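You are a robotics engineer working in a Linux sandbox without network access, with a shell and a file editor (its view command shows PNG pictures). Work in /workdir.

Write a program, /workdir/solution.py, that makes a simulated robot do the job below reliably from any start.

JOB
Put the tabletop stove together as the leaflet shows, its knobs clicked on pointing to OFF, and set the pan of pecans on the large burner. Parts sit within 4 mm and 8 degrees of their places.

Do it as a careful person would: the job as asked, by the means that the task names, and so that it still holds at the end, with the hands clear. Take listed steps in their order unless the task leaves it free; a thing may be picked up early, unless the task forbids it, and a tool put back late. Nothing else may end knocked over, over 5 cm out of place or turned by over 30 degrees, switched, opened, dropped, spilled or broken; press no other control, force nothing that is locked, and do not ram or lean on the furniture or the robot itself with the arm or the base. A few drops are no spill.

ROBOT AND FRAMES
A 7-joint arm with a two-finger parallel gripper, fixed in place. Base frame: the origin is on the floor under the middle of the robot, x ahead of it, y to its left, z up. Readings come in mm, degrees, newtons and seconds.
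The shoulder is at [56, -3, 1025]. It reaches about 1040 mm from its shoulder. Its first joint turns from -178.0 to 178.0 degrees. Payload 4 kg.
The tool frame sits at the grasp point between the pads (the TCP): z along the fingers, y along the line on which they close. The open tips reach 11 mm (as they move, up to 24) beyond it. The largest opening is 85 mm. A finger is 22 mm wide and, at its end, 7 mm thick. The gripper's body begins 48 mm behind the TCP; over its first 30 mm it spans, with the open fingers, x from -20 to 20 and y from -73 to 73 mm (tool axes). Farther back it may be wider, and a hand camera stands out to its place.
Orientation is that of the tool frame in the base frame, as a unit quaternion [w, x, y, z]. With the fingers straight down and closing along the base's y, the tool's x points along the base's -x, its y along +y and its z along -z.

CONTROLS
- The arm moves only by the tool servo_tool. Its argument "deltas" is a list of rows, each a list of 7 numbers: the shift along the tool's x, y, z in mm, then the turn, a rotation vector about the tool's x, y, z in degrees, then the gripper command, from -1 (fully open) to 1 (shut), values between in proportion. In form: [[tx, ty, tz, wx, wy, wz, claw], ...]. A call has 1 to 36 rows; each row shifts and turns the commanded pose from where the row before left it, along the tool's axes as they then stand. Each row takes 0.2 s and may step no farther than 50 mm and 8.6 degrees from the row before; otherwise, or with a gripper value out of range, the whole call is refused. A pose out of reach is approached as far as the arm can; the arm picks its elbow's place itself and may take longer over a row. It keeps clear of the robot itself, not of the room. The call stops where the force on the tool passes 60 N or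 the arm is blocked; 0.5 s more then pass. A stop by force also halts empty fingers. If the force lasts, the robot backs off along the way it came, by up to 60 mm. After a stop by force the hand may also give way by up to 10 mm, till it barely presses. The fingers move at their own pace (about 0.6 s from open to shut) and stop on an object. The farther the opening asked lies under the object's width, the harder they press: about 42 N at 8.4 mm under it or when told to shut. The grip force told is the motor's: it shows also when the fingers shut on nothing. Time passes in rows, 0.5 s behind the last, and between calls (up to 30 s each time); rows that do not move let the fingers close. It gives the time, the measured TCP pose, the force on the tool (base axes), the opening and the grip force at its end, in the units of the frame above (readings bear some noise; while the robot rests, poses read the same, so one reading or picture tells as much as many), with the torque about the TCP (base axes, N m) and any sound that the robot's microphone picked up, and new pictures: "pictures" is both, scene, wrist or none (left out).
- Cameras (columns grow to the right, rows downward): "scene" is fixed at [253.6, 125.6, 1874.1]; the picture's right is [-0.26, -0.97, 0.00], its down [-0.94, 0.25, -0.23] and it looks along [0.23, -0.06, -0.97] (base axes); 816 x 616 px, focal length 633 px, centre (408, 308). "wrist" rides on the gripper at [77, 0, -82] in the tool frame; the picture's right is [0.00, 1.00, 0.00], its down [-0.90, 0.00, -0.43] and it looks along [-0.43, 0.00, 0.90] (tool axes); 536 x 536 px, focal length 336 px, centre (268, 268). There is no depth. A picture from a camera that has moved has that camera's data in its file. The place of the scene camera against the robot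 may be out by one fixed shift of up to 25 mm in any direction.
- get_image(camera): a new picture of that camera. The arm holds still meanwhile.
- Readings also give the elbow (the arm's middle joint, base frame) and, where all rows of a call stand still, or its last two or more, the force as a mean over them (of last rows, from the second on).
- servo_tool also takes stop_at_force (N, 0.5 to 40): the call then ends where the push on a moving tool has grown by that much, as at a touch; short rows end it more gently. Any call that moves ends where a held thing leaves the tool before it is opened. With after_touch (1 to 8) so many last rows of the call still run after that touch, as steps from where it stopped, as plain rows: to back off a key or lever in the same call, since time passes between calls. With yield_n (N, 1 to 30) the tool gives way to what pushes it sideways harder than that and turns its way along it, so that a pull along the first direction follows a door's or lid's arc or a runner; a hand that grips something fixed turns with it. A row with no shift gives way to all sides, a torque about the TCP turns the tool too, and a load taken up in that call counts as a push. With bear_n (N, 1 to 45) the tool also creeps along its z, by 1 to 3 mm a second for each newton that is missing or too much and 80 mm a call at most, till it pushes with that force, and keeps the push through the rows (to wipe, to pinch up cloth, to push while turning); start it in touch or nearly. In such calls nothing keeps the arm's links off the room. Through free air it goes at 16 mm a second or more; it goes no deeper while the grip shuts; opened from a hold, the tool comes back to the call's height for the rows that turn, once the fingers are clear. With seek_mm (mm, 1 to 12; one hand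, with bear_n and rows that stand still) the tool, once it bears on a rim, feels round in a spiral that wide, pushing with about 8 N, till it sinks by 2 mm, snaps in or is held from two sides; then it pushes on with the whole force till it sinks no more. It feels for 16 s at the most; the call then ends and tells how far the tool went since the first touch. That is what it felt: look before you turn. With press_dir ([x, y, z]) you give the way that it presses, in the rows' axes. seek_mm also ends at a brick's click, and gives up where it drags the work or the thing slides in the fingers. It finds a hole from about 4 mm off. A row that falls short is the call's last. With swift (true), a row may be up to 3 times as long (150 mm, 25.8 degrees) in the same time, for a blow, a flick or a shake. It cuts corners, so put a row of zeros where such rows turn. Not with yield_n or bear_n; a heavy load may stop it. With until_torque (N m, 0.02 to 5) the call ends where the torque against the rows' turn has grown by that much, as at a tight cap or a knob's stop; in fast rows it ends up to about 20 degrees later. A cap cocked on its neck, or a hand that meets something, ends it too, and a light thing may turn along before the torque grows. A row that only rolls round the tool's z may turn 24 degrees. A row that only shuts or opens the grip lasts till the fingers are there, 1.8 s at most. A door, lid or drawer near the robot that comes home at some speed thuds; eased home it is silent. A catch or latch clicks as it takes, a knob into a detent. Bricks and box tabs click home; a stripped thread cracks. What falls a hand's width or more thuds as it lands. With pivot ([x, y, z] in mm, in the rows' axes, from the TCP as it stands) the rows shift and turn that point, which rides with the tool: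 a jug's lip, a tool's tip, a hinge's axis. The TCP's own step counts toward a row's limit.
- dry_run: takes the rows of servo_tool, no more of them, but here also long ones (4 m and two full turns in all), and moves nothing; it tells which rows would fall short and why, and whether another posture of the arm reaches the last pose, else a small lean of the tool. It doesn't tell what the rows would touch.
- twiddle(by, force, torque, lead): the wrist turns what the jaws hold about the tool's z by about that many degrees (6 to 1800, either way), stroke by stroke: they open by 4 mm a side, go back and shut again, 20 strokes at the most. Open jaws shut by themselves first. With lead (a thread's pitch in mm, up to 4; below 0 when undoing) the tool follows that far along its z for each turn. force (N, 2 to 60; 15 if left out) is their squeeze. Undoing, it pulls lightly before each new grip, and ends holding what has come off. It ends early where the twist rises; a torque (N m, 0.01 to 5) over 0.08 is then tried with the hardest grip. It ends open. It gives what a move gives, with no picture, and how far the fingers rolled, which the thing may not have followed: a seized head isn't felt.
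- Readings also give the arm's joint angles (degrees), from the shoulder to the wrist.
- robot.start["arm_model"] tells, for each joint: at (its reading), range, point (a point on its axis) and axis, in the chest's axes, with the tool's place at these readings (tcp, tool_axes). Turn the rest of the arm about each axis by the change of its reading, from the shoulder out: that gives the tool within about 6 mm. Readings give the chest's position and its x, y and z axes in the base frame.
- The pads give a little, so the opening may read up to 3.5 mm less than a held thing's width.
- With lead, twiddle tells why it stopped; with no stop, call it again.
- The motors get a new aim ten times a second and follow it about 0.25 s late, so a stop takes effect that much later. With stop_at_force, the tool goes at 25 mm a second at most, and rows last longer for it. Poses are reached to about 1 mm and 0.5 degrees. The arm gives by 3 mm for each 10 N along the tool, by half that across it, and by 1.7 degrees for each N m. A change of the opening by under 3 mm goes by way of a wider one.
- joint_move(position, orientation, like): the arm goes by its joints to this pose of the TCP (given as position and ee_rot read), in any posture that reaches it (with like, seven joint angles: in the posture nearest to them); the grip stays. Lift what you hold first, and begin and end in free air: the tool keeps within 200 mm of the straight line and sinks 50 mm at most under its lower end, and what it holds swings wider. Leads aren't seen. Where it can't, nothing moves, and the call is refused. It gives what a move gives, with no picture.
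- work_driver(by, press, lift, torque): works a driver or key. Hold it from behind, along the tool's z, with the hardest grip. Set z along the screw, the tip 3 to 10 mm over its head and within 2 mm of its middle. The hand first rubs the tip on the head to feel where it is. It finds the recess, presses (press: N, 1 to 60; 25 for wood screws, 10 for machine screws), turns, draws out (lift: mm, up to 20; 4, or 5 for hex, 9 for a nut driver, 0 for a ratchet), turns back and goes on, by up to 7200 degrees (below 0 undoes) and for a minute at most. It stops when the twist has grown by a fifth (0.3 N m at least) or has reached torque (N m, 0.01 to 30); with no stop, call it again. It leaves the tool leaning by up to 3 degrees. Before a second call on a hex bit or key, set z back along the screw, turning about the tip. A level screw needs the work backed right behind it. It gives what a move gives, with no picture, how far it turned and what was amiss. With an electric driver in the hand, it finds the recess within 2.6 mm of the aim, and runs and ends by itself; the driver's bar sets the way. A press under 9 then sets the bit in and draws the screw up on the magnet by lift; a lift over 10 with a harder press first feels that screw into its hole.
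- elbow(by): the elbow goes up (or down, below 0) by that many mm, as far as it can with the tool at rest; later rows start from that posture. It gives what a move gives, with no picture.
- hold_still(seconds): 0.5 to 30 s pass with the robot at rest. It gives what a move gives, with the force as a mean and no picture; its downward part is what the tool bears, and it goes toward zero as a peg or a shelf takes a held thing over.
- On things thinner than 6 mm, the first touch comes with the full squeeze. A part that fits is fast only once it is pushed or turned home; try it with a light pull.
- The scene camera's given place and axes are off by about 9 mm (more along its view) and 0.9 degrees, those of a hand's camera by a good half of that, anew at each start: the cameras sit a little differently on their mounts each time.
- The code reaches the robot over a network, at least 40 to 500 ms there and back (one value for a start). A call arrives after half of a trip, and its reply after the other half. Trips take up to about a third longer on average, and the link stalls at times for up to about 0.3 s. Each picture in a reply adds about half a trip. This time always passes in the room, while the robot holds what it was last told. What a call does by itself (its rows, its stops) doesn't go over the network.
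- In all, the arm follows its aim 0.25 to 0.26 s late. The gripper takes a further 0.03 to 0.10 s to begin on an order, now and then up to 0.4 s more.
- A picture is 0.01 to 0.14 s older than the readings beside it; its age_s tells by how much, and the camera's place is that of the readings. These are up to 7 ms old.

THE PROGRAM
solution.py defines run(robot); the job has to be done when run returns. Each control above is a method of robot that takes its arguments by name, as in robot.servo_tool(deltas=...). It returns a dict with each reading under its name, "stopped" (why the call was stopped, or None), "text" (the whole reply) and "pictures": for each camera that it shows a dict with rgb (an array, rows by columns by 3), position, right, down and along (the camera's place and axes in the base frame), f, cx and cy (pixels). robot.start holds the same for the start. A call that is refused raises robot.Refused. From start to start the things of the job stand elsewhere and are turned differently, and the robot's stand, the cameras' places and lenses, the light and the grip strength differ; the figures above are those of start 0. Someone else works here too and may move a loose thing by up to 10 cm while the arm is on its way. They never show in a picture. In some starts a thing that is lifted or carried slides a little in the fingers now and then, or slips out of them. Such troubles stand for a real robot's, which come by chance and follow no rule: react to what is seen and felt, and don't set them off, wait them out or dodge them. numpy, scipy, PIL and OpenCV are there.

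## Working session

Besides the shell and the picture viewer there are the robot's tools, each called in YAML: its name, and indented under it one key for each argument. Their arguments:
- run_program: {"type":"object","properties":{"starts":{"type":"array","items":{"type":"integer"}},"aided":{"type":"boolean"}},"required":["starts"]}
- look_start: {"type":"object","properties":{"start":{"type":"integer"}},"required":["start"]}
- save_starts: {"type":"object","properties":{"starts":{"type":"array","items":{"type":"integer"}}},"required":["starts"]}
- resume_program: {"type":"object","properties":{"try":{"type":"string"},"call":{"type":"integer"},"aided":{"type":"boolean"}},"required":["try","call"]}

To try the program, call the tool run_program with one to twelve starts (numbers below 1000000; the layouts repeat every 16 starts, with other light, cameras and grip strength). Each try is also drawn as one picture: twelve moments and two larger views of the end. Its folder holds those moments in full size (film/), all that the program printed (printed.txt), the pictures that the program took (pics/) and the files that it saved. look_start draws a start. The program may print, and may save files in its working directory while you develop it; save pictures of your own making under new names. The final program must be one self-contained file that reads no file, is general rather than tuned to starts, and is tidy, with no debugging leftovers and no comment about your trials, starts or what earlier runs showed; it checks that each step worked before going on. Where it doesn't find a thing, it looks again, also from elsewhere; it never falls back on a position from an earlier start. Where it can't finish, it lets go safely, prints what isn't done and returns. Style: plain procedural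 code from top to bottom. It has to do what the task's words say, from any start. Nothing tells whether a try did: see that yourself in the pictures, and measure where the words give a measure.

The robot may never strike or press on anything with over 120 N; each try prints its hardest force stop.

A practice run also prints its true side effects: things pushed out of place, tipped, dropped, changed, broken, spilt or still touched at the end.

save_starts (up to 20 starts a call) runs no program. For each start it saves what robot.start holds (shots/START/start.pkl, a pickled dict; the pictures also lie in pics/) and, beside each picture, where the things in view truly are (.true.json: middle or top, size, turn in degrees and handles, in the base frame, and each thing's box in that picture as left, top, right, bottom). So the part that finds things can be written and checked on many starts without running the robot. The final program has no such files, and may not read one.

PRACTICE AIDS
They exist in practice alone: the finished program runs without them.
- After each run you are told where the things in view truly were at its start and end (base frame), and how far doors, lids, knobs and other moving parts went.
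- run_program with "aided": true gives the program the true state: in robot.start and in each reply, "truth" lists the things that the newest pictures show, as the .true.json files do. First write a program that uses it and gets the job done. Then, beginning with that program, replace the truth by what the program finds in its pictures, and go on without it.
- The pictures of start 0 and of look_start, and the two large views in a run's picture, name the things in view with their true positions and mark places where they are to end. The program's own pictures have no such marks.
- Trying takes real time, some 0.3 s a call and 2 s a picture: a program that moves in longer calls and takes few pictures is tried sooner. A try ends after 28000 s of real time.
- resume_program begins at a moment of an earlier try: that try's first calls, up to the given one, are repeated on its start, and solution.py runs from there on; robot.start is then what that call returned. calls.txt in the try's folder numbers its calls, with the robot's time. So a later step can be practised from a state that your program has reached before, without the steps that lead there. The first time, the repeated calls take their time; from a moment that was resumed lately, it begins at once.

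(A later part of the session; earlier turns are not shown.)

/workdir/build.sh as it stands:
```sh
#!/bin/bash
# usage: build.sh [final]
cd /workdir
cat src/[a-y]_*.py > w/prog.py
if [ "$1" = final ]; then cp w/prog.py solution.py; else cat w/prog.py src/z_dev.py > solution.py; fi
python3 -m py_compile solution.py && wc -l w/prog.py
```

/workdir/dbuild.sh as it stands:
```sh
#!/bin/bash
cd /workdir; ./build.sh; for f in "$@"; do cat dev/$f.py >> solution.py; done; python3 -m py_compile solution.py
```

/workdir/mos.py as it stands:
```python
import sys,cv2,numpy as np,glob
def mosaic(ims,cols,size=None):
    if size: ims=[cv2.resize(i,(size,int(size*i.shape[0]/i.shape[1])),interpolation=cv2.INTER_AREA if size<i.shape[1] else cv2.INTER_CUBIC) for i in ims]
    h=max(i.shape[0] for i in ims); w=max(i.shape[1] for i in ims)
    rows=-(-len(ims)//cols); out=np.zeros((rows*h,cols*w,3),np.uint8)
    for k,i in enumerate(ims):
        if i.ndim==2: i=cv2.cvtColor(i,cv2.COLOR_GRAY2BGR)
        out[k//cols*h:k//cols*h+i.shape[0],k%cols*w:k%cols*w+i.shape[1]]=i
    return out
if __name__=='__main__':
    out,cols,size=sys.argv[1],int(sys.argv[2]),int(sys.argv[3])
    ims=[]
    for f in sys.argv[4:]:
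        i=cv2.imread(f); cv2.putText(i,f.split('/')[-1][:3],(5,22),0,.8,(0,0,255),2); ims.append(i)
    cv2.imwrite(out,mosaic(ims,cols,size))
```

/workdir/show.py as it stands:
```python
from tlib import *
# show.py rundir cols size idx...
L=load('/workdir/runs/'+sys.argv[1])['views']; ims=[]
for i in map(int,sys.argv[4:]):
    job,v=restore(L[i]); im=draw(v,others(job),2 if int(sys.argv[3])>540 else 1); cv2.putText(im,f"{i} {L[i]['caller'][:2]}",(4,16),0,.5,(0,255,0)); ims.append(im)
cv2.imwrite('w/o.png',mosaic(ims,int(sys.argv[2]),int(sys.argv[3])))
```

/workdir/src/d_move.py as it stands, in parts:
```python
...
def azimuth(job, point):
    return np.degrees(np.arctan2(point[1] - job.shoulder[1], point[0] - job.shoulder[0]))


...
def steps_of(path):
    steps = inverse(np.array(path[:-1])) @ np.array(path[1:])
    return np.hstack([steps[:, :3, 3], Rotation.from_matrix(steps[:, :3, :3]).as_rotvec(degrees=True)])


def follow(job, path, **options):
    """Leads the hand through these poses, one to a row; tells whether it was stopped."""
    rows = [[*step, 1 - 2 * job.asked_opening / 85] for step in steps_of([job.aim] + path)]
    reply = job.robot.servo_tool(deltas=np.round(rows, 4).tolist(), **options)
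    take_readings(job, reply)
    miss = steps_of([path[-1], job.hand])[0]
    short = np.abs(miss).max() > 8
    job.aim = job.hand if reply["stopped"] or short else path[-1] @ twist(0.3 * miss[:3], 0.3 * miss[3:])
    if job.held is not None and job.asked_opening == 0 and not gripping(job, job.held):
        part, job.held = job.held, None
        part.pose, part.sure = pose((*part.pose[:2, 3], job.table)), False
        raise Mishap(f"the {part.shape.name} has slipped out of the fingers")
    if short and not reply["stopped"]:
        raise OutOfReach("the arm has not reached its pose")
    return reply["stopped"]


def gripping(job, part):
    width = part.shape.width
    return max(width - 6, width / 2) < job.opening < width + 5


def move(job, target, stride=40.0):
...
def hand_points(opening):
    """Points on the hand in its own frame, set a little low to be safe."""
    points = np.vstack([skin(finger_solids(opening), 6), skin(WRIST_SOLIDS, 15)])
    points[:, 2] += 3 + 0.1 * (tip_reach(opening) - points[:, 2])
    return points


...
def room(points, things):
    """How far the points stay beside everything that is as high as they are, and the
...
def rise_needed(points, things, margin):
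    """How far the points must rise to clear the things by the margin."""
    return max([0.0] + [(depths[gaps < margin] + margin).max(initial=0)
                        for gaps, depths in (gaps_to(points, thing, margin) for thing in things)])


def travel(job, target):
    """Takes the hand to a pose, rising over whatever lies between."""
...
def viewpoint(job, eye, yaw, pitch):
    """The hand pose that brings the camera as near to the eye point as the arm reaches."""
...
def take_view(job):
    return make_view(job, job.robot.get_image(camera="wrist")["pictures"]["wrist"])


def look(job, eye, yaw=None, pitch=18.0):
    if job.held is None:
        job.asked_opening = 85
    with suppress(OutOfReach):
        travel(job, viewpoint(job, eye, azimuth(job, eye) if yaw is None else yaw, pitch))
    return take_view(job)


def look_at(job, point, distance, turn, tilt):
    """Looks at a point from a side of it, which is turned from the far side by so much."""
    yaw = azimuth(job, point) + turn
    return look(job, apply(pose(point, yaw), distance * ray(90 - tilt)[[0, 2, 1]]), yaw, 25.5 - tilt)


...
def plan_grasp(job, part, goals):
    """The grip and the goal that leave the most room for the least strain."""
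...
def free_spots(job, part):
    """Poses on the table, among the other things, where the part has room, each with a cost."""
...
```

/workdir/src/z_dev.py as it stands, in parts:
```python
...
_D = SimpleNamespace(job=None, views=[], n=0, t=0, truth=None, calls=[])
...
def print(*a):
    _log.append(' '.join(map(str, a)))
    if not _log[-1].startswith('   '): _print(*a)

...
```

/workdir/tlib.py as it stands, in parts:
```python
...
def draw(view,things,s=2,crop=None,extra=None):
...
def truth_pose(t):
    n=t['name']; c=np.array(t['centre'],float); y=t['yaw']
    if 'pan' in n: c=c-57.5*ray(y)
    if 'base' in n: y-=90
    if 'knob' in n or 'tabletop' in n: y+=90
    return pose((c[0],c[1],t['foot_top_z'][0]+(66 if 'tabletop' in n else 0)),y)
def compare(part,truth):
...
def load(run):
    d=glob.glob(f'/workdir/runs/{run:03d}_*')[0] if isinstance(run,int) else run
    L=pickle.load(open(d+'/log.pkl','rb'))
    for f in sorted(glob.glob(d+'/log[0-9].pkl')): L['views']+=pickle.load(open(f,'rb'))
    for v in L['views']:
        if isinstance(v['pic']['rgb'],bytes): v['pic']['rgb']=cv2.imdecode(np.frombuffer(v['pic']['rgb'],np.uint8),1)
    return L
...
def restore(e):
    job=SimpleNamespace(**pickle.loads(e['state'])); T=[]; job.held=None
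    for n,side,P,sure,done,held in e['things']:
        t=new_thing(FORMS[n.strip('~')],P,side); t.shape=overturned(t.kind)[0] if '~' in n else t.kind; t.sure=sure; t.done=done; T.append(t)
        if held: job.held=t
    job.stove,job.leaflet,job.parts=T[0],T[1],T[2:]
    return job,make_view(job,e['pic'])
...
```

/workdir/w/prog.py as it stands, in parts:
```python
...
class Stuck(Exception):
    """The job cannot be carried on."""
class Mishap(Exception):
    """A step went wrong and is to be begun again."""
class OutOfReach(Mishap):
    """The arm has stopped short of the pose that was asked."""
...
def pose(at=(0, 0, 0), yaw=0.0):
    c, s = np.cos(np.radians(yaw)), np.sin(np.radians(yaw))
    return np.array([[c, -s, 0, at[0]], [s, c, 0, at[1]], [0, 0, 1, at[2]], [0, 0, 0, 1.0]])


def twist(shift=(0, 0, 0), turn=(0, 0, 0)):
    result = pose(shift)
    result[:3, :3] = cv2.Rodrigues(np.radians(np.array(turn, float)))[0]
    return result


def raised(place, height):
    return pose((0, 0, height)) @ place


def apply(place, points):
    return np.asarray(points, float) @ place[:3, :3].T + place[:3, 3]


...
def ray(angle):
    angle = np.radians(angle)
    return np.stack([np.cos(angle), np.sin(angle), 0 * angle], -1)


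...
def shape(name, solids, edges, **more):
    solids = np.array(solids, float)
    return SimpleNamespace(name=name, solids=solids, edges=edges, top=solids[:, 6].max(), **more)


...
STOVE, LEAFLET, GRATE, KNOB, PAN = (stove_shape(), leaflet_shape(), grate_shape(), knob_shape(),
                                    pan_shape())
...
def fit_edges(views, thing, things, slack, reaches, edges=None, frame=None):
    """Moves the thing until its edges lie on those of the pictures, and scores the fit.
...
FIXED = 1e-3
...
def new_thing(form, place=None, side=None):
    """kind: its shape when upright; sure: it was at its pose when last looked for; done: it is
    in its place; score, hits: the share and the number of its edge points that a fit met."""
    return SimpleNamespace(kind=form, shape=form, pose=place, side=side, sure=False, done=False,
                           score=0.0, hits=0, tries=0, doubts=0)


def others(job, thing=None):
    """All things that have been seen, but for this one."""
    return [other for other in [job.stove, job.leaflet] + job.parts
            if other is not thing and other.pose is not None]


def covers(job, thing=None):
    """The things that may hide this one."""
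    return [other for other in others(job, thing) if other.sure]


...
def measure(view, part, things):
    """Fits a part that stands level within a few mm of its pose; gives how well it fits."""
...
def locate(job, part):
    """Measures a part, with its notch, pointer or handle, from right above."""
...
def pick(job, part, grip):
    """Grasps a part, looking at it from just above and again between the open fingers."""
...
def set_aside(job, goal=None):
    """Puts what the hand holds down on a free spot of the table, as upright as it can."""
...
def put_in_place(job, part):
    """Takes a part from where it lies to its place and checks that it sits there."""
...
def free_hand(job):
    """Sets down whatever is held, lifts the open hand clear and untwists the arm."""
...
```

```bash
cd /workdir; python3 - <<'E'
from tlib import *
import glob,os,collections
for d in sorted(glob.glob('/workdir/runs/0*_*')):
    if not os.path.exists(d+'/log.pkl'): continue
    try: C=pickle.load(open(d+'/log.pkl','rb'))['calls']
    except Exception as e: continue
    I=[i for i,c in enumerate(C) if 'out of reach' in c[2].get('text','')]
    J=[i for i,c in enumerate(C) if 'leant' in c[2].get('text','')]
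    K=[i for i,c in enumerate(C) if 'hardest press' in c[2].get('text','')]
    if I or J or K: print(d,len(I),I[:10],J,K[:3])
    for i in I[:2]+J[:1]:
        print({k:v for k,v in C[i][2].items() if k not in('truth','text')}); print(C[i][2]['text'][-400:]); 
        if C[i+1][0]=='servo_tool': print('next', np.sum(C[i+1][1]['deltas'],0), C[i+1][2]['position'])
E
```

```text
/workdir/runs/016_start0 25 [36, 37, 38, 39, 40, 41, 42, 43, 45, 143] [] []
{'stopped': None, 't': 131.6, 'position': [770.4, -1.4, 876.8], 'ee_rot': [0.059, 0.752, 0.654, -0.063], 'contact_force': [-0.4, 0.3, -0.4], 'wrist_torque': [-0.01, -0.02, -0.04], 'opening': 84.9, 'grasp_force': 0.0, 'joint angles': [3.9, 76.5, -4.4, 2.8, 14.4, 102.3, 79.9], 'elbow': [467.9, 24.8, 1121.2], 'out of reach, approached as far as the arm can': 'row 10 (row 10: joint 4 at its end (1 is at the shoulder); short by 2.0 mm and 7.0 degrees)', "joints allow a turn about the tool's z of": [250.0, -90.0], 'chest position': [0.0, 0.1, 1024.8], 'chest axes': [[1.0, 0.0, 0.0], [0.0, 1.0, 0.0], [0.0, 0.0, 1.0]]}
9
grasp_force: 0.0
joint angles: [3.9, 76.5, -4.4, 2.8, 14.4, 102.3, 79.9]
elbow: [467.9, 24.8, 1121.2]
out of reach, approached as far as the arm can: row 10 (row 10: joint 4 at its end (1 is at the shoulder); short by 2.0 mm and 7.0 degrees)
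joints allow a turn about the tool's z of: [250.0, -90.0]
chest position: [0.0, 0.1, 1024.8]
chest axes: [[1.0, 0.0, 0.0], [0.0, 1.0, 0.0], [0.0, 0.0, 1.0]]
next [  1.98  -1.41  -1.12  17.58  -0.53  99.46 -21.  ] [766.8, -1.8, 877.2]
{'stopped': None, 't': 133.9, 'position': [766.8, -1.8, 877.2], 'ee_rot': [0.061, 0.791, 0.606, -0.065], 'contact_force': [0.7, 0.5, 0.2], 'wrist_torque': [0.04, -0.02, 0.0], 'opening': 84.9, 'grasp_force': 0.1, 'joint angles': [4.2, 76.8, 4.0, 1.9, 6.3, 103.6, 73.1], 'elbow': [466.3, 24.2, 1122.3], 'out of reach, approached as far as the arm can': 'row 5 (row 5: joint 4 at its end (1 is at the shoulder); short by 2.0 mm and 5.0 degrees)', "joints allow a turn about the tool's z of": [240.0, -100.0], 'chest position': [0.0, 0.1, 1024.8], 'chest axes': [[1.0, 0.0, 0.0], [0.0, 1.0, 0.0], [0.0, 0.0, 1.0]]}
84.9
grasp_force: 0.1
joint angles: [4.2, 76.8, 4.0, 1.9, 6.3, 103.6, 73.1]
elbow: [466.3, 24.2, 1122.3]
out of reach, approached as far as the arm can: row 5 (row 5: joint 4 at its end (1 is at the shoulder); short by 2.0 mm and 5.0 degrees)
joints allow a turn about the tool's z of: [240.0, -100.0]
chest position: [0.0, 0.1, 1024.8]
chest axes: [[1.0, 0.0, 0.0], [0.0, 1.0, 0.0], [0.0, 0.0, 1.0]]
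next [  3.34  -0.99  -1.17  17.64  -1.21  95.86 -21.  ] [765.5, -2.4, 876.4]
/workdir/runs/016_start14 21 [57, 58, 66, 67, 69, 73, 74, 134, 138, 139] [135, 136, 137] [135, 136, 137]
{'stopped': None, 't': 194.9, 'position': [462.0, -404.8, 858.6], 'ee_rot': [-0.006, 0.994, -0.076, -0.084], 'contact_force': [0.3, -1.0, 0.2], 'wrist_torque': [-0.02, -0.03, -0.03], 'opening': 84.9, 'grasp_force': 0.0, 'joint angles': [-66.2, 85.8, -108.0, 62.1, -85.9, -117.4, 175.3], 'elbow': [219.8, -390.4, 1060.8], 'out of reach, approached as far as the arm can': 'row 10 (row 10: joint 6, 7 at its end (1 is at the shoulder); short by 2.0 mm and 8.0 degrees)', "joints allow a turn about the tool's z of": [350.0, 0.0], 'chest position': [-0.0, -0.0, 1024.8], 'chest axes': [[1.0, 0.0, 0.0], [0.0, 1.0, 0.0], [0.0, 0.0, 1.0]]}
: 0.0
joint angles: [-66.2, 85.8, -108.0, 62.1, -85.9, -117.4, 175.3]
elbow: [219.8, -390.4, 1060.8]
out of reach, approached as far as the arm can: row 10 (row 10: joint 6, 7 at its end (1 is at the shoulder); short by 2.0 mm and 8.0 degrees)
joints allow a turn about the tool's z of: [350.0, 0.0]
chest position: [-0.0, -0.0, 1024.8]
chest axes: [[1.0, 0.0, 0.0], [0.0, 1.0, 0.0], [0.0, 0.0, 1.0]]
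next [  0.19  -3.85  -0.5  -14.16  -0.31 -82.03 -17.  ] [460.5, -402.8, 858.9]
{'stopped': None, 't': 196.1, 'position': [460.5, -402.8, 858.9], 'ee_rot': [-0.004, 0.994, -0.067, -0.084], 'contact_force': [1.0, -0.1, 0.5], 'wrist_torque': [0.03, 0.02, -0.01], 'opening': 84.9, 'grasp_force': 0.0, 'joint angles': [-66.4, 85.8, -107.9, 62.9, -86.1, -117.4, 175.7], 'elbow': [214.9, -388.5, 1063.2], 'out of reach, approached as far as the arm can': 'row 3 (row 3: joint 6, 7 at its end (1 is at the shoulder); short by 1.0 mm and 3.0 degrees)', "joints allow a turn about the tool's z of": [350.0, 0.0], 'chest position': [-0.0, -0.0, 1024.8], 'chest axes': [[1.0, 0.0, 0.0], [0.0, 1.0, 0.0], [0.0, 0.0, 1.0]]}
ce: 0.0
joint angles: [-66.4, 85.8, -107.9, 62.9, -86.1, -117.4, 175.7]
elbow: [214.9, -388.5, 1063.2]
out of reach, approached as far as the arm can: row 3 (row 3: joint 6, 7 at its end (1 is at the shoulder); short by 1.0 mm and 3.0 degrees)
joints allow a turn about the tool's z of: [350.0, 0.0]
chest position: [-0.0, -0.0, 1024.8]
chest axes: [[1.0, 0.0, 0.0], [0.0, 1.0, 0.0], [0.0, 0.0, 1.0]]
{'stopped': None, 't': 441.5, 'position': [373.1, 443.2, 864.3], 'ee_rot': [-0.351, 0.562, 0.304, 0.684], 'contact_force': [-0.9, 0.0, -1.0], 'wrist_torque': [0.01, -0.01, -0.02], 'opening': 60.1, 'grasp_force': 28.5, 'joint angles': [3.3, 111.7, -50.2, 129.2, 53.1, -92.4, 78.4], 'elbow': [455.0, 17.1, 873.8], "joints allow a turn about the tool's z of": [260.0, -120.0], 'the upper arm leant on something, up to 50 N': '', 'chest position': [-0.2, -0.1, 1024.8], 'chest axes': [[1.0, 0.0, 0.0002], [0.0, 1.0, 0.0001], [-0.0002, -0.0001, 1.0]], 'hardest press of base, trunk or arm so far': '50 N'}
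0.01, -0.02]
opening: 60.1
grasp_force: 28.5
joint angles: [3.3, 111.7, -50.2, 129.2, 53.1, -92.4, 78.4]
elbow: [455.0, 17.1, 873.8]
joints allow a turn about the tool's z of: [260.0, -120.0]
the upper arm leant on something, up to 50 N
chest position: [-0.2, -0.1, 1024.8]
chest axes: [[1.0, 0.0, 0.0002], [0.0, 1.0, 0.0001], [-0.0002, -0.0001, 1.0]]
hardest press of base, trunk or arm so far: 50 N
next [ 0.  0.  0.  0.  0.  0. -3.] [374.0, 442.8, 864.6]
/workdir/runs/016_start3 997 [91, 92, 94, 95, 110, 137, 138, 143, 144, 145] [] []
{'stopped': None, 't': 312.9, 'position': [478.8, 310.1, 848.2], 'ee_rot': [-0.015, 0.897, 0.44, 0.031], 'contact_force': [0.5, 0.3, 0.6], 'wrist_torque': [0.01, 0.01, 0.0], 'opening': 74.5, 'grasp_force': 0.1, 'joint angles': [175.2, -71.4, 91.5, 93.4, 73.9, 84.2, -36.0], 'elbow': [457.2, -23.4, 1166.3], 'out of reach, approached as far as the arm can': 'row 6 (row 6: joint 1 at its end (1 is at the shoulder); short by 6.0 mm and 7.0 degrees)', "joints allow a turn about the tool's z of": [140.0, -210.0], 'chest position': [0.1, 0.1, 1025.0], 'chest axes': [[1.0, 0.0, 0.0], [0.0, 1.0, 0.0], [0.0, 0.0, 1.0]]}
asp_force: 0.1
joint angles: [175.2, -71.4, 91.5, 93.4, 73.9, 84.2, -36.0]
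elbow: [457.2, -23.4, 1166.3]
out of reach, approached as far as the arm can: row 6 (row 6: joint 1 at its end (1 is at the shoulder); short by 6.0 mm and 7.0 degrees)
joints allow a turn about the tool's z of: [140.0, -210.0]
chest position: [0.1, 0.1, 1025.0]
chest axes: [[1.0, 0.0, 0.0], [0.0, 1.0, 0.0], [0.0, 0.0, 1.0]]
next [ 33.49  16.46  -2.75  -8.36 -33.92 -36.26  -8.15] [480.1, 310.2, 848.5]
{'stopped': None, 't': 313.9, 'position': [480.1, 310.2, 848.5], 'ee_rot': [-0.013, 0.898, 0.44, 0.028], 'contact_force': [0.1, 0.8, -0.2], 'wrist_torque': [0.0, 0.01, -0.03], 'opening': 74.5, 'grasp_force': 0.0, 'joint angles': [175.6, -71.4, 91.8, 92.6, 73.6, 84.7, -35.4], 'elbow': [457.1, -20.2, 1163.6], 'out of reach, approached as far as the arm can': 'row 2 (row 2: joint 1 at its end (1 is at the shoulder); short by 2.0 mm and 4.0 degrees)', "joints allow a turn about the tool's z of": [140.0, -210.0], 'chest position': [0.1, 0.1, 1025.0], 'chest axes': [[1.0, 0.0, 0.0], [0.0, 1.0, 0.0], [0.0, 0.0, 1.0]]}
asp_force: 0.0
joint angles: [175.6, -71.4, 91.8, 92.6, 73.6, 84.7, -35.4]
elbow: [457.1, -20.2, 1163.6]
out of reach, approached as far as the arm can: row 2 (row 2: joint 1 at its end (1 is at the shoulder); short by 2.0 mm and 4.0 degrees)
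joints allow a turn about the tool's z of: [140.0, -210.0]
chest position: [0.1, 0.1, 1025.0]
chest axes: [[1.0, 0.0, 0.0], [0.0, 1.0, 0.0], [0.0, 0.0, 1.0]]
/workdir/runs/016_start7 17 [67, 68, 69, 70, 72, 105, 106, 175, 176, 178] [] []
{'stopped': None, 't': 228.4, 'position': [730.8, -177.8, 878.0], 'ee_rot': [0.037, 0.908, 0.41, -0.077], 'contact_force': [0.8, 0.6, -0.4], 'wrist_torque': [0.04, 0.01, -0.02], 'opening': 85.3, 'grasp_force': 0.1, 'joint angles': [-11.2, 76.7, -3.5, 2.2, 12.3, 105.7, 61.8], 'elbow': [462.1, -83.9, 1121.2], 'out of reach, approached as far as the arm can': 'row 12 (row 12: joint 4 at its end (1 is at the shoulder); short by 2.0 mm and 4.0 degrees)', "joints allow a turn about the tool's z of": [230.0, -110.0], 'chest position': [-0.0, -0.3, 1024.9], 'chest axes': [[1.0, 0.0, 0.0], [0.0, 1.0, 0.0], [0.0, 0.0, 1.0]]}
p_force: 0.1
joint angles: [-11.2, 76.7, -3.5, 2.2, 12.3, 105.7, 61.8]
elbow: [462.1, -83.9, 1121.2]
out of reach, approached as far as the arm can: row 12 (row 12: joint 4 at its end (1 is at the shoulder); short by 2.0 mm and 4.0 degrees)
joints allow a turn about the tool's z of: [230.0, -110.0]
chest position: [-0.0, -0.3, 1024.9]
chest axes: [[1.0, 0.0, 0.0], [0.0, 1.0, 0.0], [0.0, 0.0, 1.0]]
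next [ -1.24   6.69   0.11  15.84  -0.38  90.53 -19.  ] [725.5, -177.7, 876.5]
{'stopped': None, 't': 231.4, 'position': [725.5, -177.7, 876.5], 'ee_rot': [0.035, 0.95, 0.3, -0.076], 'contact_force': [-0.5, 0.7, 0.5], 'wrist_torque': [-0.02, -0.01, -0.03], 'opening': 85.3, 'grasp_force': 0.2, 'joint angles': [-11.4, 76.9, 15.0, 1.2, -6.9, 107.4, 48.8], 'elbow': [461.9, -86.6, 1118.6], 'out of reach, approached as far as the arm can': 'row 6 (row 6: joint 4 at its end (1 is at the shoulder); short by 2.0 mm and 7.0 degrees)', "joints allow a turn about the tool's z of": [220.0, -120.0], 'chest position': [-0.0, -0.3, 1024.9], 'chest axes': [[1.0, 0.0, 0.0], [0.0, 1.0, 0.0], [0.0, 0.0, 1.0]]}
asp_force: 0.2
joint angles: [-11.4, 76.9, 15.0, 1.2, -6.9, 107.4, 48.8]
elbow: [461.9, -86.6, 1118.6]
out of reach, approached as far as the arm can: row 6 (row 6: joint 4 at its end (1 is at the shoulder); short by 2.0 mm and 7.0 degrees)
joints allow a turn about the tool's z of: [220.0, -120.0]
chest position: [-0.0, -0.3, 1024.9]
chest axes: [[1.0, 0.0, 0.0], [0.0, 1.0, 0.0], [0.0, 0.0, 1.0]]
next [  8.87   5.09  -3.19  30.06  -2.25 167.65 -33.  ] [722.7, -178.4, 876.2]
/workdir/runs/019_start112 1 [308] [] []
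{'stopped': None, 't': 871.0, 'position': [703.5, 268.3, 991.1], 'ee_rot': [-0.034, 0.703, 0.709, 0.041], 'contact_force': [0.2, 0.0, 1.0], 'wrist_torque': [0.01, -0.02, 0.01], 'opening': 84.9, 'grasp_force': 0.1, 'joint angles': [21.5, 66.9, 68.5, 1.8, -73.7, 109.7, 68.6], 'elbow': [423.1, 133.3, 1185.9], 'out of reach, approached as far as the arm can': 'row 12 (row 12: joint 4 at its end (1 is at the shoulder); short by 13.0 mm and 8.0 degrees)', "joints allow a turn about the tool's z of": [240.0, -100.0], 'chest position': [0.1, 0.1, 1024.8], 'chest axes': [[1.0, 0.0, 0.0], [0.0, 1.0, 0.0], [0.0, 0.0, 1.0]]}
sp_force: 0.1
joint angles: [21.5, 66.9, 68.5, 1.8, -73.7, 109.7, 68.6]
elbow: [423.1, 133.3, 1185.9]
out of reach, approached as far as the arm can: row 12 (row 12: joint 4 at its end (1 is at the shoulder); short by 13.0 mm and 8.0 degrees)
joints allow a turn about the tool's z of: [240.0, -100.0]
chest position: [0.1, 0.1, 1024.8]
chest axes: [[1.0, 0.0, 0.0], [0.0, 1.0, 0.0], [0.0, 0.0, 1.0]]
```

```bash
cd /workdir; python3 - <<'E'
import re
p='src/d_move.py'; s=open(p).read()
old=s[s.index("    miss = steps_of([path[-1], job.hand])[0]\n"):s.index("def gripping")]
new='''    miss = steps_of([path[-1], job.hand])[0]
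    stopped, pressing = reply["stopped"], np.linalg.norm(reply["contact_force"]) > 18
    short = not stopped and not pressing and np.abs(miss).max() > 8
    halted = stopped or short or "out of reach" in reply["text"]
    job.aim = job.hand if halted else path[-1] @ twist(0.3 * miss[:3], 0.3 * miss[3:])
    if job.held is not None and job.asked_opening == 0 and not gripping(job, job.held):
        part, job.held = job.held, None
        part.pose, part.sure = pose((*part.pose[:2, 3], job.table)), False
        raise Mishap(f"the {part.shape.name} has slipped out of the fingers")
    if pressing and not stopped:
        raise Mishap("the hand presses on something")
    if short:
        raise OutOfReach("the arm has not reached its pose")
    return stopped


'''
s=s.replace(old,new)
old=s[s.index("def look(job, eye"):s.index("def look_at")]
new='''def look(job, eye, yaw=None, pitch=18.0):
    """Takes a picture from this point, or from higher up if the open hand needs the room."""
    job.asked_opening = 85
    hand = viewpoint(job, eye, azimuth(job, eye) if yaw is None else yaw, pitch)
    with suppress(OutOfReach):
        travel(job, raised(hand, rise_needed(apply(hand, hand_points(85)), others(job), 15)))
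    return take_view(job)


'''
s=s.replace(old,new)
open(p,'w').write(s)
E
cat > dev/pan.py <<'E'

# ---- experiment: how the pan shifts when set down
def _tp(tag):
    T = [t for t in _D.views[-1]['truth'] if 'pan' in t['name']]
    if T:
        t = T[0]; c = np.array(t['centre'], float) - 57.5 * ray(t['yaw'])
        print('   truth', tag, steps_of([_D.goal, pose((c[0], c[1], t['foot_top_z'][0]), t['yaw'])])[0], 'tilt', t['tilt'])

_lower = lower
def lower(job, goal):
    if job.held.shape is not PAN: return _lower(job, goal)
    _D.goal = goal
    print('grip', job.grip[:3, 3], 'angle', round(np.degrees(np.arctan2(job.grip[1, 3], job.grip[0, 3]))))
    take_view(job); _tp('in air')
    r = _lower(job, goal)
    view = take_view(job); _tp('down')
    seen = new_thing(PAN, goal)
    measure(view, seen, covers(job, job.held))
    print('down measure', round(seen.score, 2), steps_of([goal, seen.pose])[0])
    return r

def assemble(job):
    rng = np.random.default_rng(1)
    for part in job.parts: part.tries = 1
    put_in_place(job, job.parts[6])
    pan = job.parts[10]
    for k in range(4):
        try:
            free_hand(job)
            try:
                put_in_place(job, pan)
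            except Mishap as m:
                print('mishap', m)
            _tp('after')
            print('after measure', round(pan.score, 2), steps_of([_D.goal, pan.pose])[0])
            pan.done = False
            if k == 3: break
            free_hand(job)
            locate(job, pan)
            spots = free_spots(job, pan)
            print('spots', len(spots))
            plan = plan_grasp(job, pan, [spots[i] for i in rng.permutation(len(spots))[:3]])
            pick(job, pan, plan[0])
            set_aside(job, plan[1])
        except Mishap as m:
            print('mishap', m)
    raise Stuck('end')
E
./dbuild.sh pan
```

```text
1547 w/prog.py
```

run_program:
  starts: [208,202,210]
  aided: true

```text
start 208: the program ran to its end; ended at 434 s after 124 calls; force stops 0; side effects: none; picture: runs/020_start208/film.png
truly, at the start (base frame, mm): tabletop stove middle [514.0, -40.0, 787.0], turned -89.0 degrees; large burner base middle [515.0, 293.0, 753.0], turned 166.0 degrees; large flame ring middle [430.0, 454.0, 749.0], turned -32.0 degrees; large burner cap middle [409.0, 253.0, 747.0], turned -94.0 degrees; burner grate middle [673.0, 329.0, 769.0], turned 9.0 degrees; small burner base middle [527.0, -433.0, 753.0], turned -100.0 degrees; small flame ring middle [389.0, -386.0, 749.0], turned 99.0 degrees; small burner cap middle [625.0, -354.0, 747.0], turned -83.0 degrees; burner grate middle [793.0, -379.0, 769.0], turned -55.0 degrees; pecan pan middle [794.0, -107.0, 781.0], turned 93.0 degrees; stove knob middle [514.0, 430.0, 752.0], turned 18.0 degrees; stove knob middle [472.0, -350.0, 752.0], turned 89.0 degrees
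truly, at the end (base frame, mm): tabletop stove middle [514.0, -40.0, 787.0], turned -89.0 degrees; large burner base middle [515.0, 293.0, 753.0], turned 166.0 degrees; large flame ring middle [430.0, 454.0, 749.0], turned -32.0 degrees; large burner cap middle [409.0, 253.0, 747.0], turned -94.0 degrees; burner grate middle [553.0, 61.0, 835.0], turned -89.0 degrees; small burner base middle [527.0, -433.0, 753.0], turned -100.0 degrees; small flame ring middle [389.0, -386.0, 749.0], turned 99.0 degrees; small burner cap middle [625.0, -354.0, 747.0], turned -83.0 degrees; burner grate middle [793.0, -379.0, 769.0], turned -55.0 degrees; pecan pan middle [789.0, -138.0, 781.0], turned -124.0 degrees; stove knob middle [514.0, 430.0, 752.0], turned 18.0 degrees; stove knob middle [472.0, -350.0, 752.0], turned 89.0 degrees; stove leaflet middle [908.0, 311.0, 873.0], turned -93.0 degrees
grip [34.2 58.6 62.1] angle 60
down measure 0.52 [ 0.7 -1.6  0.   0.  -0.  24.3]
after measure 0.87 [ 1.1 -1.2  0.2  0.1 -0.1  0.4]
spots 48
mishap the pan has been moved
after measure 0.74 [ -63.9 -313.6 -124.     0.    -0.   144.9]
spots 48
grip [44.4 51.6 62.6] angle 49
down measure 0.61 [-0.8  0.9 -0.   0.   0.  -2.9]
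after measure 0.65 [-0.1  1.3  0.2  0.  -0.1  0.6]
spots 48
mishap the pan is not between the fingers
after measure 0.27 [  -0.  -307.5 -124.    -0.    -0.   175. ]
Stopped: end.
Not in place: large burner base, small burner base, large flame ring, small flame ring, large burner cap, small burner cap, grate, knob, knob, pan
calls 124 views 39 sim time 434.2 cpu 145

start 202: the program ran to its end; ended at 476 s after 151 calls; force stops 0; side effects: none; picture: runs/020_start202/film.png
truly, at the start (base frame, mm): tabletop stove middle [439.0, -18.0, 787.0], turned -89.0 degrees; large burner base middle [402.0, 256.0, 753.0], turned -99.0 degrees; large flame ring middle [402.0, 373.0, 749.0], turned 70.0 degrees; large burner cap middle [318.0, 401.0, 747.0], turned 90.0 degrees; burner grate middle [569.0, 328.0, 769.0], turned 24.0 degrees; small burner base middle [323.0, -319.0, 753.0], turned -96.0 degrees; small flame ring middle [448.0, -495.0, 749.0], turned -23.0 degrees; small burner cap middle [424.0, -414.0, 747.0], turned 5.0 degrees; burner grate middle [557.0, -364.0, 769.0], turned -89.0 degrees; pecan pan middle [753.0, -105.0, 781.0], turned 52.0 degrees; stove knob middle [308.0, 239.0, 752.0], turned -113.0 degrees; stove knob middle [413.0, -269.0, 752.0], turned -151.0 degrees; stove leaflet middle [798.0, 301.0, 873.0], turned -92.0 degrees
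truly, at the end (base frame, mm): tabletop stove middle [439.0, -18.0, 787.0], turned -89.0 degrees; large burner base middle [402.0, 256.0, 753.0], turned -99.0 degrees; large flame ring middle [402.0, 373.0, 749.0], turned 70.0 degrees; large burner cap middle [318.0, 401.0, 747.0], turned 90.0 degrees; burner grate middle [478.0, 82.0, 835.0], turned 1.0 degrees; small burner base middle [323.0, -319.0, 753.0], turned -96.0 degrees; small flame ring middle [448.0, -495.0, 749.0], turned -23.0 degrees; small burner cap middle [424.0, -414.0, 747.0], turned 5.0 degrees; burner grate middle [557.0, -364.0, 769.0], turned -89.0 degrees; pecan pan middle [512.0, 131.0, 905.0], turned 58.0 degrees; stove knob middle [308.0, 239.0, 752.0], turned -113.0 degrees; stove knob middle [413.0, -269.0, 752.0], turned -151.0 degrees
grip [48.8 47.1 61.4] angle 44
down measure 0.76 [ 1.8 -2.2  0.   0.   0.   2. ]
mishap the pan does not sit right
after measure 0.86 [ 1.8 -2.6  0.2 -0.1 -0.1  1. ]
spots 48
grip [48.3 47.7 62.4] angle 45
down measure 0.82 [ 2.1 -0.1  0.   0.   0.   2.2]
after measure 0.84 [ 2.4  0.   0.3 -0.1 -0.  -0.9]
spots 48
grip [48.6 47.3 61.7] angle 44
down measure 0.66 [-0.5 -1.   0.   0.   0.   1.5]
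after measure 0.81 [ 0.1 -1.   0.  -0.2 -0.   0.3]
spots 48
grip [-58.8 -33.8  61.3] angle -150
down measure 0.63 [   2.4   -2.6    0.    -0.    -0.  -114.9]
mishap the pan does not sit right
after measure 0.84 [ 1.3 -3.2  0.1 -0.1  0.   1.2]
Stopped: end.
Not in place: large burner base, small burner base, large flame ring, small flame ring, large burner cap, small burner cap, grate, knob, knob, pan
calls 151 views 49 sim time 476.0 cpu 147

start 210: the program ran to its end; ended at 596 s after 171 calls; force stops 0; side effects: none; picture: runs/020_start210/film.png
truly, at the start (base frame, mm): tabletop stove middle [422.0, 22.0, 787.0], turned 83.0 degrees; large burner base middle [363.0, 309.0, 753.0], turned -97.0 degrees; large flame ring middle [456.0, 510.0, 749.0], turned -139.0 degrees; large burner cap middle [277.0, 407.0, 747.0], turned 100.0 degrees; burner grate middle [620.0, 378.0, 769.0], turned -16.0 degrees; small burner base middle [405.0, -263.0, 753.0], turned -92.0 degrees; small flame ring middle [355.0, -446.0, 749.0], turned -98.0 degrees; small burner cap middle [424.0, -360.0, 747.0], turned -85.0 degrees; burner grate middle [582.0, -355.0, 769.0], turned -8.0 degrees; pecan pan middle [708.0, -74.0, 781.0], turned -97.0 degrees; stove knob middle [479.0, 427.0, 752.0], turned 48.0 degrees; stove knob middle [292.0, -267.0, 752.0], turned -68.0 degrees
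truly, at the end (base frame, mm): tabletop stove middle [422.0, 22.0, 787.0], turned 83.0 degrees; large burner base middle [363.0, 309.0, 753.0], turned -97.0 degrees; large flame ring middle [456.0, 510.0, 749.0], turned -139.0 degrees; large burner cap middle [277.0, 407.0, 747.0], turned 100.0 degrees; burner grate middle [620.0, 378.0, 769.0], turned -16.0 degrees; small burner base middle [405.0, -263.0, 753.0], turned -92.0 degrees; small flame ring middle [355.0, -446.0, 749.0], turned -98.0 degrees; small burner cap middle [424.0, -360.0, 747.0], turned -85.0 degrees; burner grate middle [370.0, -72.0, 835.0], turned -7.0 degrees; pecan pan middle [337.0, -117.0, 905.0], turned -128.0 degrees; stove knob middle [479.0, 427.0, 752.0], turned 48.0 degrees; stove knob middle [292.0, -267.0, 752.0], turned -68.0 degrees
grip [-65.4 -18.3  62.6] angle -164
down measure 0.71 [-2.2  2.1  0.  -0.  -0.   0. ]
mishap the pan does not sit right
after measure 0.9 [-2.8  1.6  0.2  0.  -0.  -0.8]
spots 48
grip [-58.6 -34.1  61.7] angle -150
down measure 0.62 [-0.4 -0.9 -0.   0.   0.  -0. ]
after measure 0.76 [-1.4 -0.8  0.1  0.1  0.1  0.7]
mishap the pan could not be measured
grip [-59.5 -32.7  62.2] angle -151
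down measure 0.71 [-1.7 -0.3  0.  -0.  -0.   0. ]
after measure 0.84 [-2.6 -0.7  0.3  0.2 -0.1  0.7]
spots 48
grip [-33.9  58.7  61.7] angle 120
down measure 0.61 [ -1.7   1.8   0.   -0.    0.  101.5]
after measure 0.97 [-2.4  1.6  0.1  0.1  0.1 -0.8]
Stopped: end.
Not in place: large burner base, small burner base, large flame ring, small flame ring, large burner cap, small burner cap, grate, knob, knob, pan
calls 171 views 66 sim time 595.8 cpu 225
```

```bash
cd /workdir; grep -v "^      " runs/020_start208/dev.txt | sed -n 8,70p | cut -c1-190; echo; grep -v "^      " runs/020_start210/dev.txt | grep -B12 -A8 "could not be measured" | cut -c1-190
```

```text
   [16 t=63 v7] survey 
   [18 t=75 v8] plan_grasp grate [673.  328.4 740.5] h9.1 l0.0 pick [69.3  0.   0. ] room 100 strain 2 | place [-12.5   0.   -0. ] room 100 strain 0
   [23 t=95 v10] stands_at True sc 0.82 grate
   [28 t=107 v11] measure_held True sc 0.80 slide [ 1.1  1.   0.2  0.3 -0.2  0.2] op 49.0
   [30 t=114 v11] lower 0.3 True off [-0.3 -0.3  0.3  0.  -0.1 -0.2] 
   [33 t=119 v12] sits_at True sc 0.84 [-0.5 -0.2 -0.1 -0.1  0.1 -0.2] grate
   [35 t=125 v13] plan_grasp pan [ 797.1 -165.3  740.5] h93.5 l0.0 pick [74.7  0.  -5.5] room 39 strain 5 | place [16.1  0.  -5.5] room 100 strain 2
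   [40 t=146 v15] stands_at True sc 0.74 pan
grip [34.2 58.6 62.1] angle 60
   truth in air [ 2.4  1.9 14.5  0.   0.   2.4] tilt 4
   [46 t=165 v16] lower 1.2 True off [-0.9 -1.5  1.2 -0.7  0.2  0. ] 
   truth down [ 1.7 -0.8 -0.5  0.   0.   2.4] tilt 0
down measure 0.52 [ 0.7 -1.6  0.   0.  -0.  24.3]
   [50 t=170 v18] sits_at True sc 0.87 [ 1.1 -1.2  0.2  0.1 -0.1  0.4] pan
   truth after [ 1.7 -0.8 -0.5  0.   0.   2.4] tilt 0
after measure 0.87 [ 1.1 -1.2  0.2  0.1 -0.1  0.4]
spots 48
   [52 t=174 v19] plan_grasp pan [555.   60.  864.7] h62.4 l0.1 pick [50.5  0.1 -5.4] room 100 strain 3 | place [72.4 -0.  -5.5] room 38 strain 4
   [57 t=202 v21] stands_at True sc 0.74 pan
   [62 t=220] release at [ 796.2 -149.6  741.5] h62.7 l0.7 left 1 low 0.2 [73.   0.2 -6.2] [-12.3, 60.4, -7.8, 53.2, 9.7, 60.9, 67.5]
   [64 t=224 v21] set_aside done
   [67 t=230 v22] plan_grasp pan [ 794.7 -150.   740.5] h61.8 l0.0 pick [71.7  0.  -5.5] room 38 strain 4 | place [48.5  0.  -5.5] room 100 strain 3
mishap the pan has been moved
   truth after [ -62.8 -312.9 -124.5    0.     0.     1.4] tilt 0
after measure 0.74 [ -63.9 -313.6 -124.     0.    -0.   144.9]
spots 48
   [72 t=252 v24] plan_grasp pan [ 794.8 -149.9  740.5] h61.8 l0.0 pick [-27.3  20.    5.5] room 39 strain 7 | place [-28.5  20.    5.5] room 46 strain 8
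   [77 t=277 v26] stands_at True sc 0.65 pan
   [81 t=289] release at [ 855.2 -148.5  745.3] h61.9 l1.0 left 1 low 3.7 [-28.3  19.9   6.6] [-7.9, 62.6, 14.1, 51.2, -10.8, 46.7, -25.9]
   [83 t=293 v26] set_aside done
   [86 t=298 v27] plan_grasp pan [ 851.6 -151.9  740.5] h63.3 l0.0 pick [25.  20.  -5.5] room 100 strain 8 | place [ 0.8 20.  -5.5] room 100 strain 6
   [91 t=319 v29] stands_at True sc 0.62 pan
grip [44.4 51.6 62.6] angle 49
   truth in air [-0.9  2.8 14.5  0.   0.  -2.6] tilt 4
   [97 t=339 v30] lower 1.9 True off [ 0.3 -1.5  1.9 -1.1  0.7 -0.1] 
   truth down [ 0.4  2.4 -0.5  0.   0.  -2.6] tilt 0
down measure 0.61 [-0.8  0.9 -0.   0.   0.  -2.9]
   [101 t=344 v32] sits_at True sc 0.65 [-0.1  1.3  0.2  0.  -0.1  0.6] pan
   truth after [ 0.4  2.4 -0.5  0.   0.  -2.6] tilt 0
after measure 0.65 [-0.1  1.3  0.2  0.  -0.1  0.6]
spots 48
   [103 t=348 v33] plan_grasp pan [552.2  60.3 864.7] h57.9 l0.1 pick [82.1  0.1  5.5] room 100 strain 4 | place [-84.9  -0.    5.5] room 59 strain 7
   [108 t=379 v35] stands_at True sc 0.83 pan
   [113 t=400] release at [822.8 -88.5 741.6] h-122.1 l0.6 left 1 low 0.3 [-85.    0.2   6.5] [1.9, 63.1, 26.1, 49.9, -26.4, 64.9, -72.5]
   [115 t=404 v35] set_aside done
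   [118 t=411 v36] plan_grasp pan [821.5 -91.4 740.5] h-124.4 l0.0 pick [-87.3  -0.    5.5] room 58 strain 7 | place [84.4 -0.   5.5] room 100 strain 4
   [123 t=430 v38] stands_at False sc 0.27 pan
mishap the pan is not between the fingers
   truth after [   0.9 -306.9 -124.5    0.    -0.   175.4] tilt 0
after measure 0.27 [  -0.  -307.5 -124.    -0.    -0.   175. ]
Stopped: end.
Not in place: large burner base, small burner base, large flame ring, small flame ring, large burner cap, small burner cap, grate, knob, knob, pan
calls 124 views 39 sim time 434.2 cpu 145

   [78 t=308] release at [ 673.2 -132.   746.8] h-125.6 l0.8 left 1 low 5.2 [ 0.6 -0.2 -6.6] [0.2, 55.5, 6.6, 62.6, 1.2, 62.4, -2.3]
   [80 t=312 v30] set_aside done
   [83 t=317 v31] plan_grasp pan [ 673.5 -128.3  740.7] h-127.2 l0.0 pick [-1.7  0.  -5.5] room 100 strain 2 | place [-6.2 -0.  -5.5] room 100 strain 2
   [88 t=338 v33] stands_at True sc 0.80 pan
grip [-58.6 -34.1  61.7] angle -150
   truth in air [-0.2 -1.9  8.3  0.   0.  -1.9] tilt 4
   [94 t=357 v34] lower 2.1 True off [ 0.4  0.6  2.1  0.5 -0.9  0.2] 
   truth down [-0.9 -2.1 -1.7  0.   0.  -0.9] tilt 1
down measure 0.62 [-0.4 -0.9 -0.   0.   0.  -0. ]
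   [98 t=363 v36] sits_at True sc 0.76 [-1.4 -0.8  0.1  0.1  0.1  0.7] pan
   truth after [-0.8 -1.1 -0.7  0.   0.  -1.9] tilt 0
after measure 0.76 [-1.4 -0.8  0.1  0.1  0.1  0.7]
mishap the pan could not be measured
   [116 t=430 v46] plan_grasp pan [370.2 -70.9 864.8] h-128.3 l0.1 pick [-7.6  0.1 -5.5] room 100 strain 2 | place [-6.2 -0.  -5.5] room 100 strain 2
   [121 t=449 v48] stands_at True sc 0.87 pan
grip [-59.5 -32.7  62.2] angle -151
   truth in air [-1.3 -0.9  5.3  0.   0.   0.1] tilt 4
   [126 t=462 v49] lower 1.9 True off [-0.4 -0.5  1.9  0.4 -0.7  0.3] 
   truth down [-1.3 -0.9 -1.7  0.   0.   0.1] tilt 0
down measure 0.71 [-1.7 -0.3  0.  -0.  -0.   0. ]
   [130 t=467 v51] sits_at True sc 0.84 [-2.6 -0.7  0.3  0.2 -0.1  0.7] pan
```

```bash
cd /workdir; python3 show.py 020_start208 3 536 23 37 38
```

```text
(no output)
```

View /workdir/w/o.png

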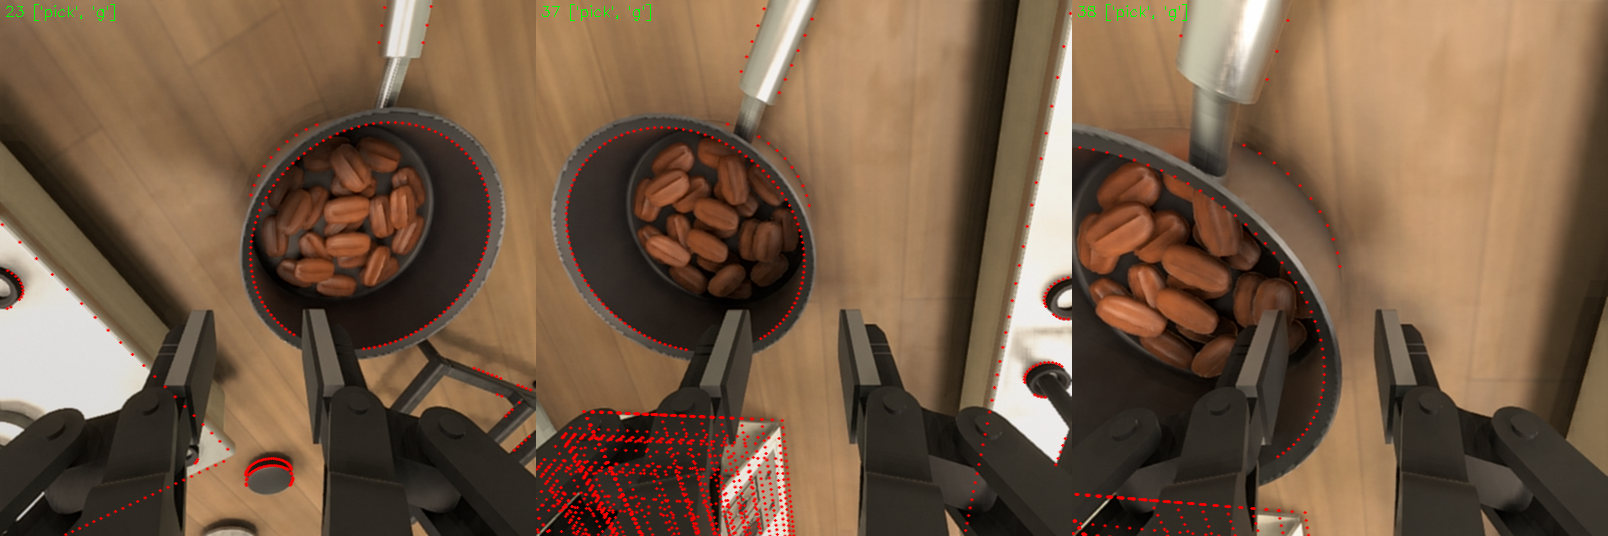

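```bash
cd /workdir; cat > t_p3.py <<'E'
from tlib import *
L=load('/workdir/runs/020_start208')['views']; ims=[]
for i in (23,38):
    job,v=restore(L[i]); pan=job.parts[10]; th=covers(job,pan)
    seen=new_thing(PAN,pan.pose)
    print(fit_edges([v],seen,th,[5,5,FIXED,FIXED,FIXED,5],(3,2,1.5)),seen.hits,steps_of([pan.pose,seen.pose]))
    ims.append(draw(v,th+[seen],2))
    seen=new_thing(PAN,pan.pose)
    print(measure(v,seen,th),seen.hits,steps_of([pan.pose,seen.pose]))
cv2.imwrite('w/o.png',mosaic(ims,2,700))
E
python3 t_p3.py
```

```text
0.9098360655737705 111.0 [[ 0.15 -0.3   0.   -0.    0.   -0.05]]
0.7253521126760564 103.0 [[  0.16  -0.31   0.     0.     0.   143.69]]
0.7796610169491526 46.0 [[-0.34  0.08  0.   -0.    0.    0.16]]
0.26666666666666666 16.0 [[ 2.94 -0.27  0.   -0.   -0.    0.  ]]
```

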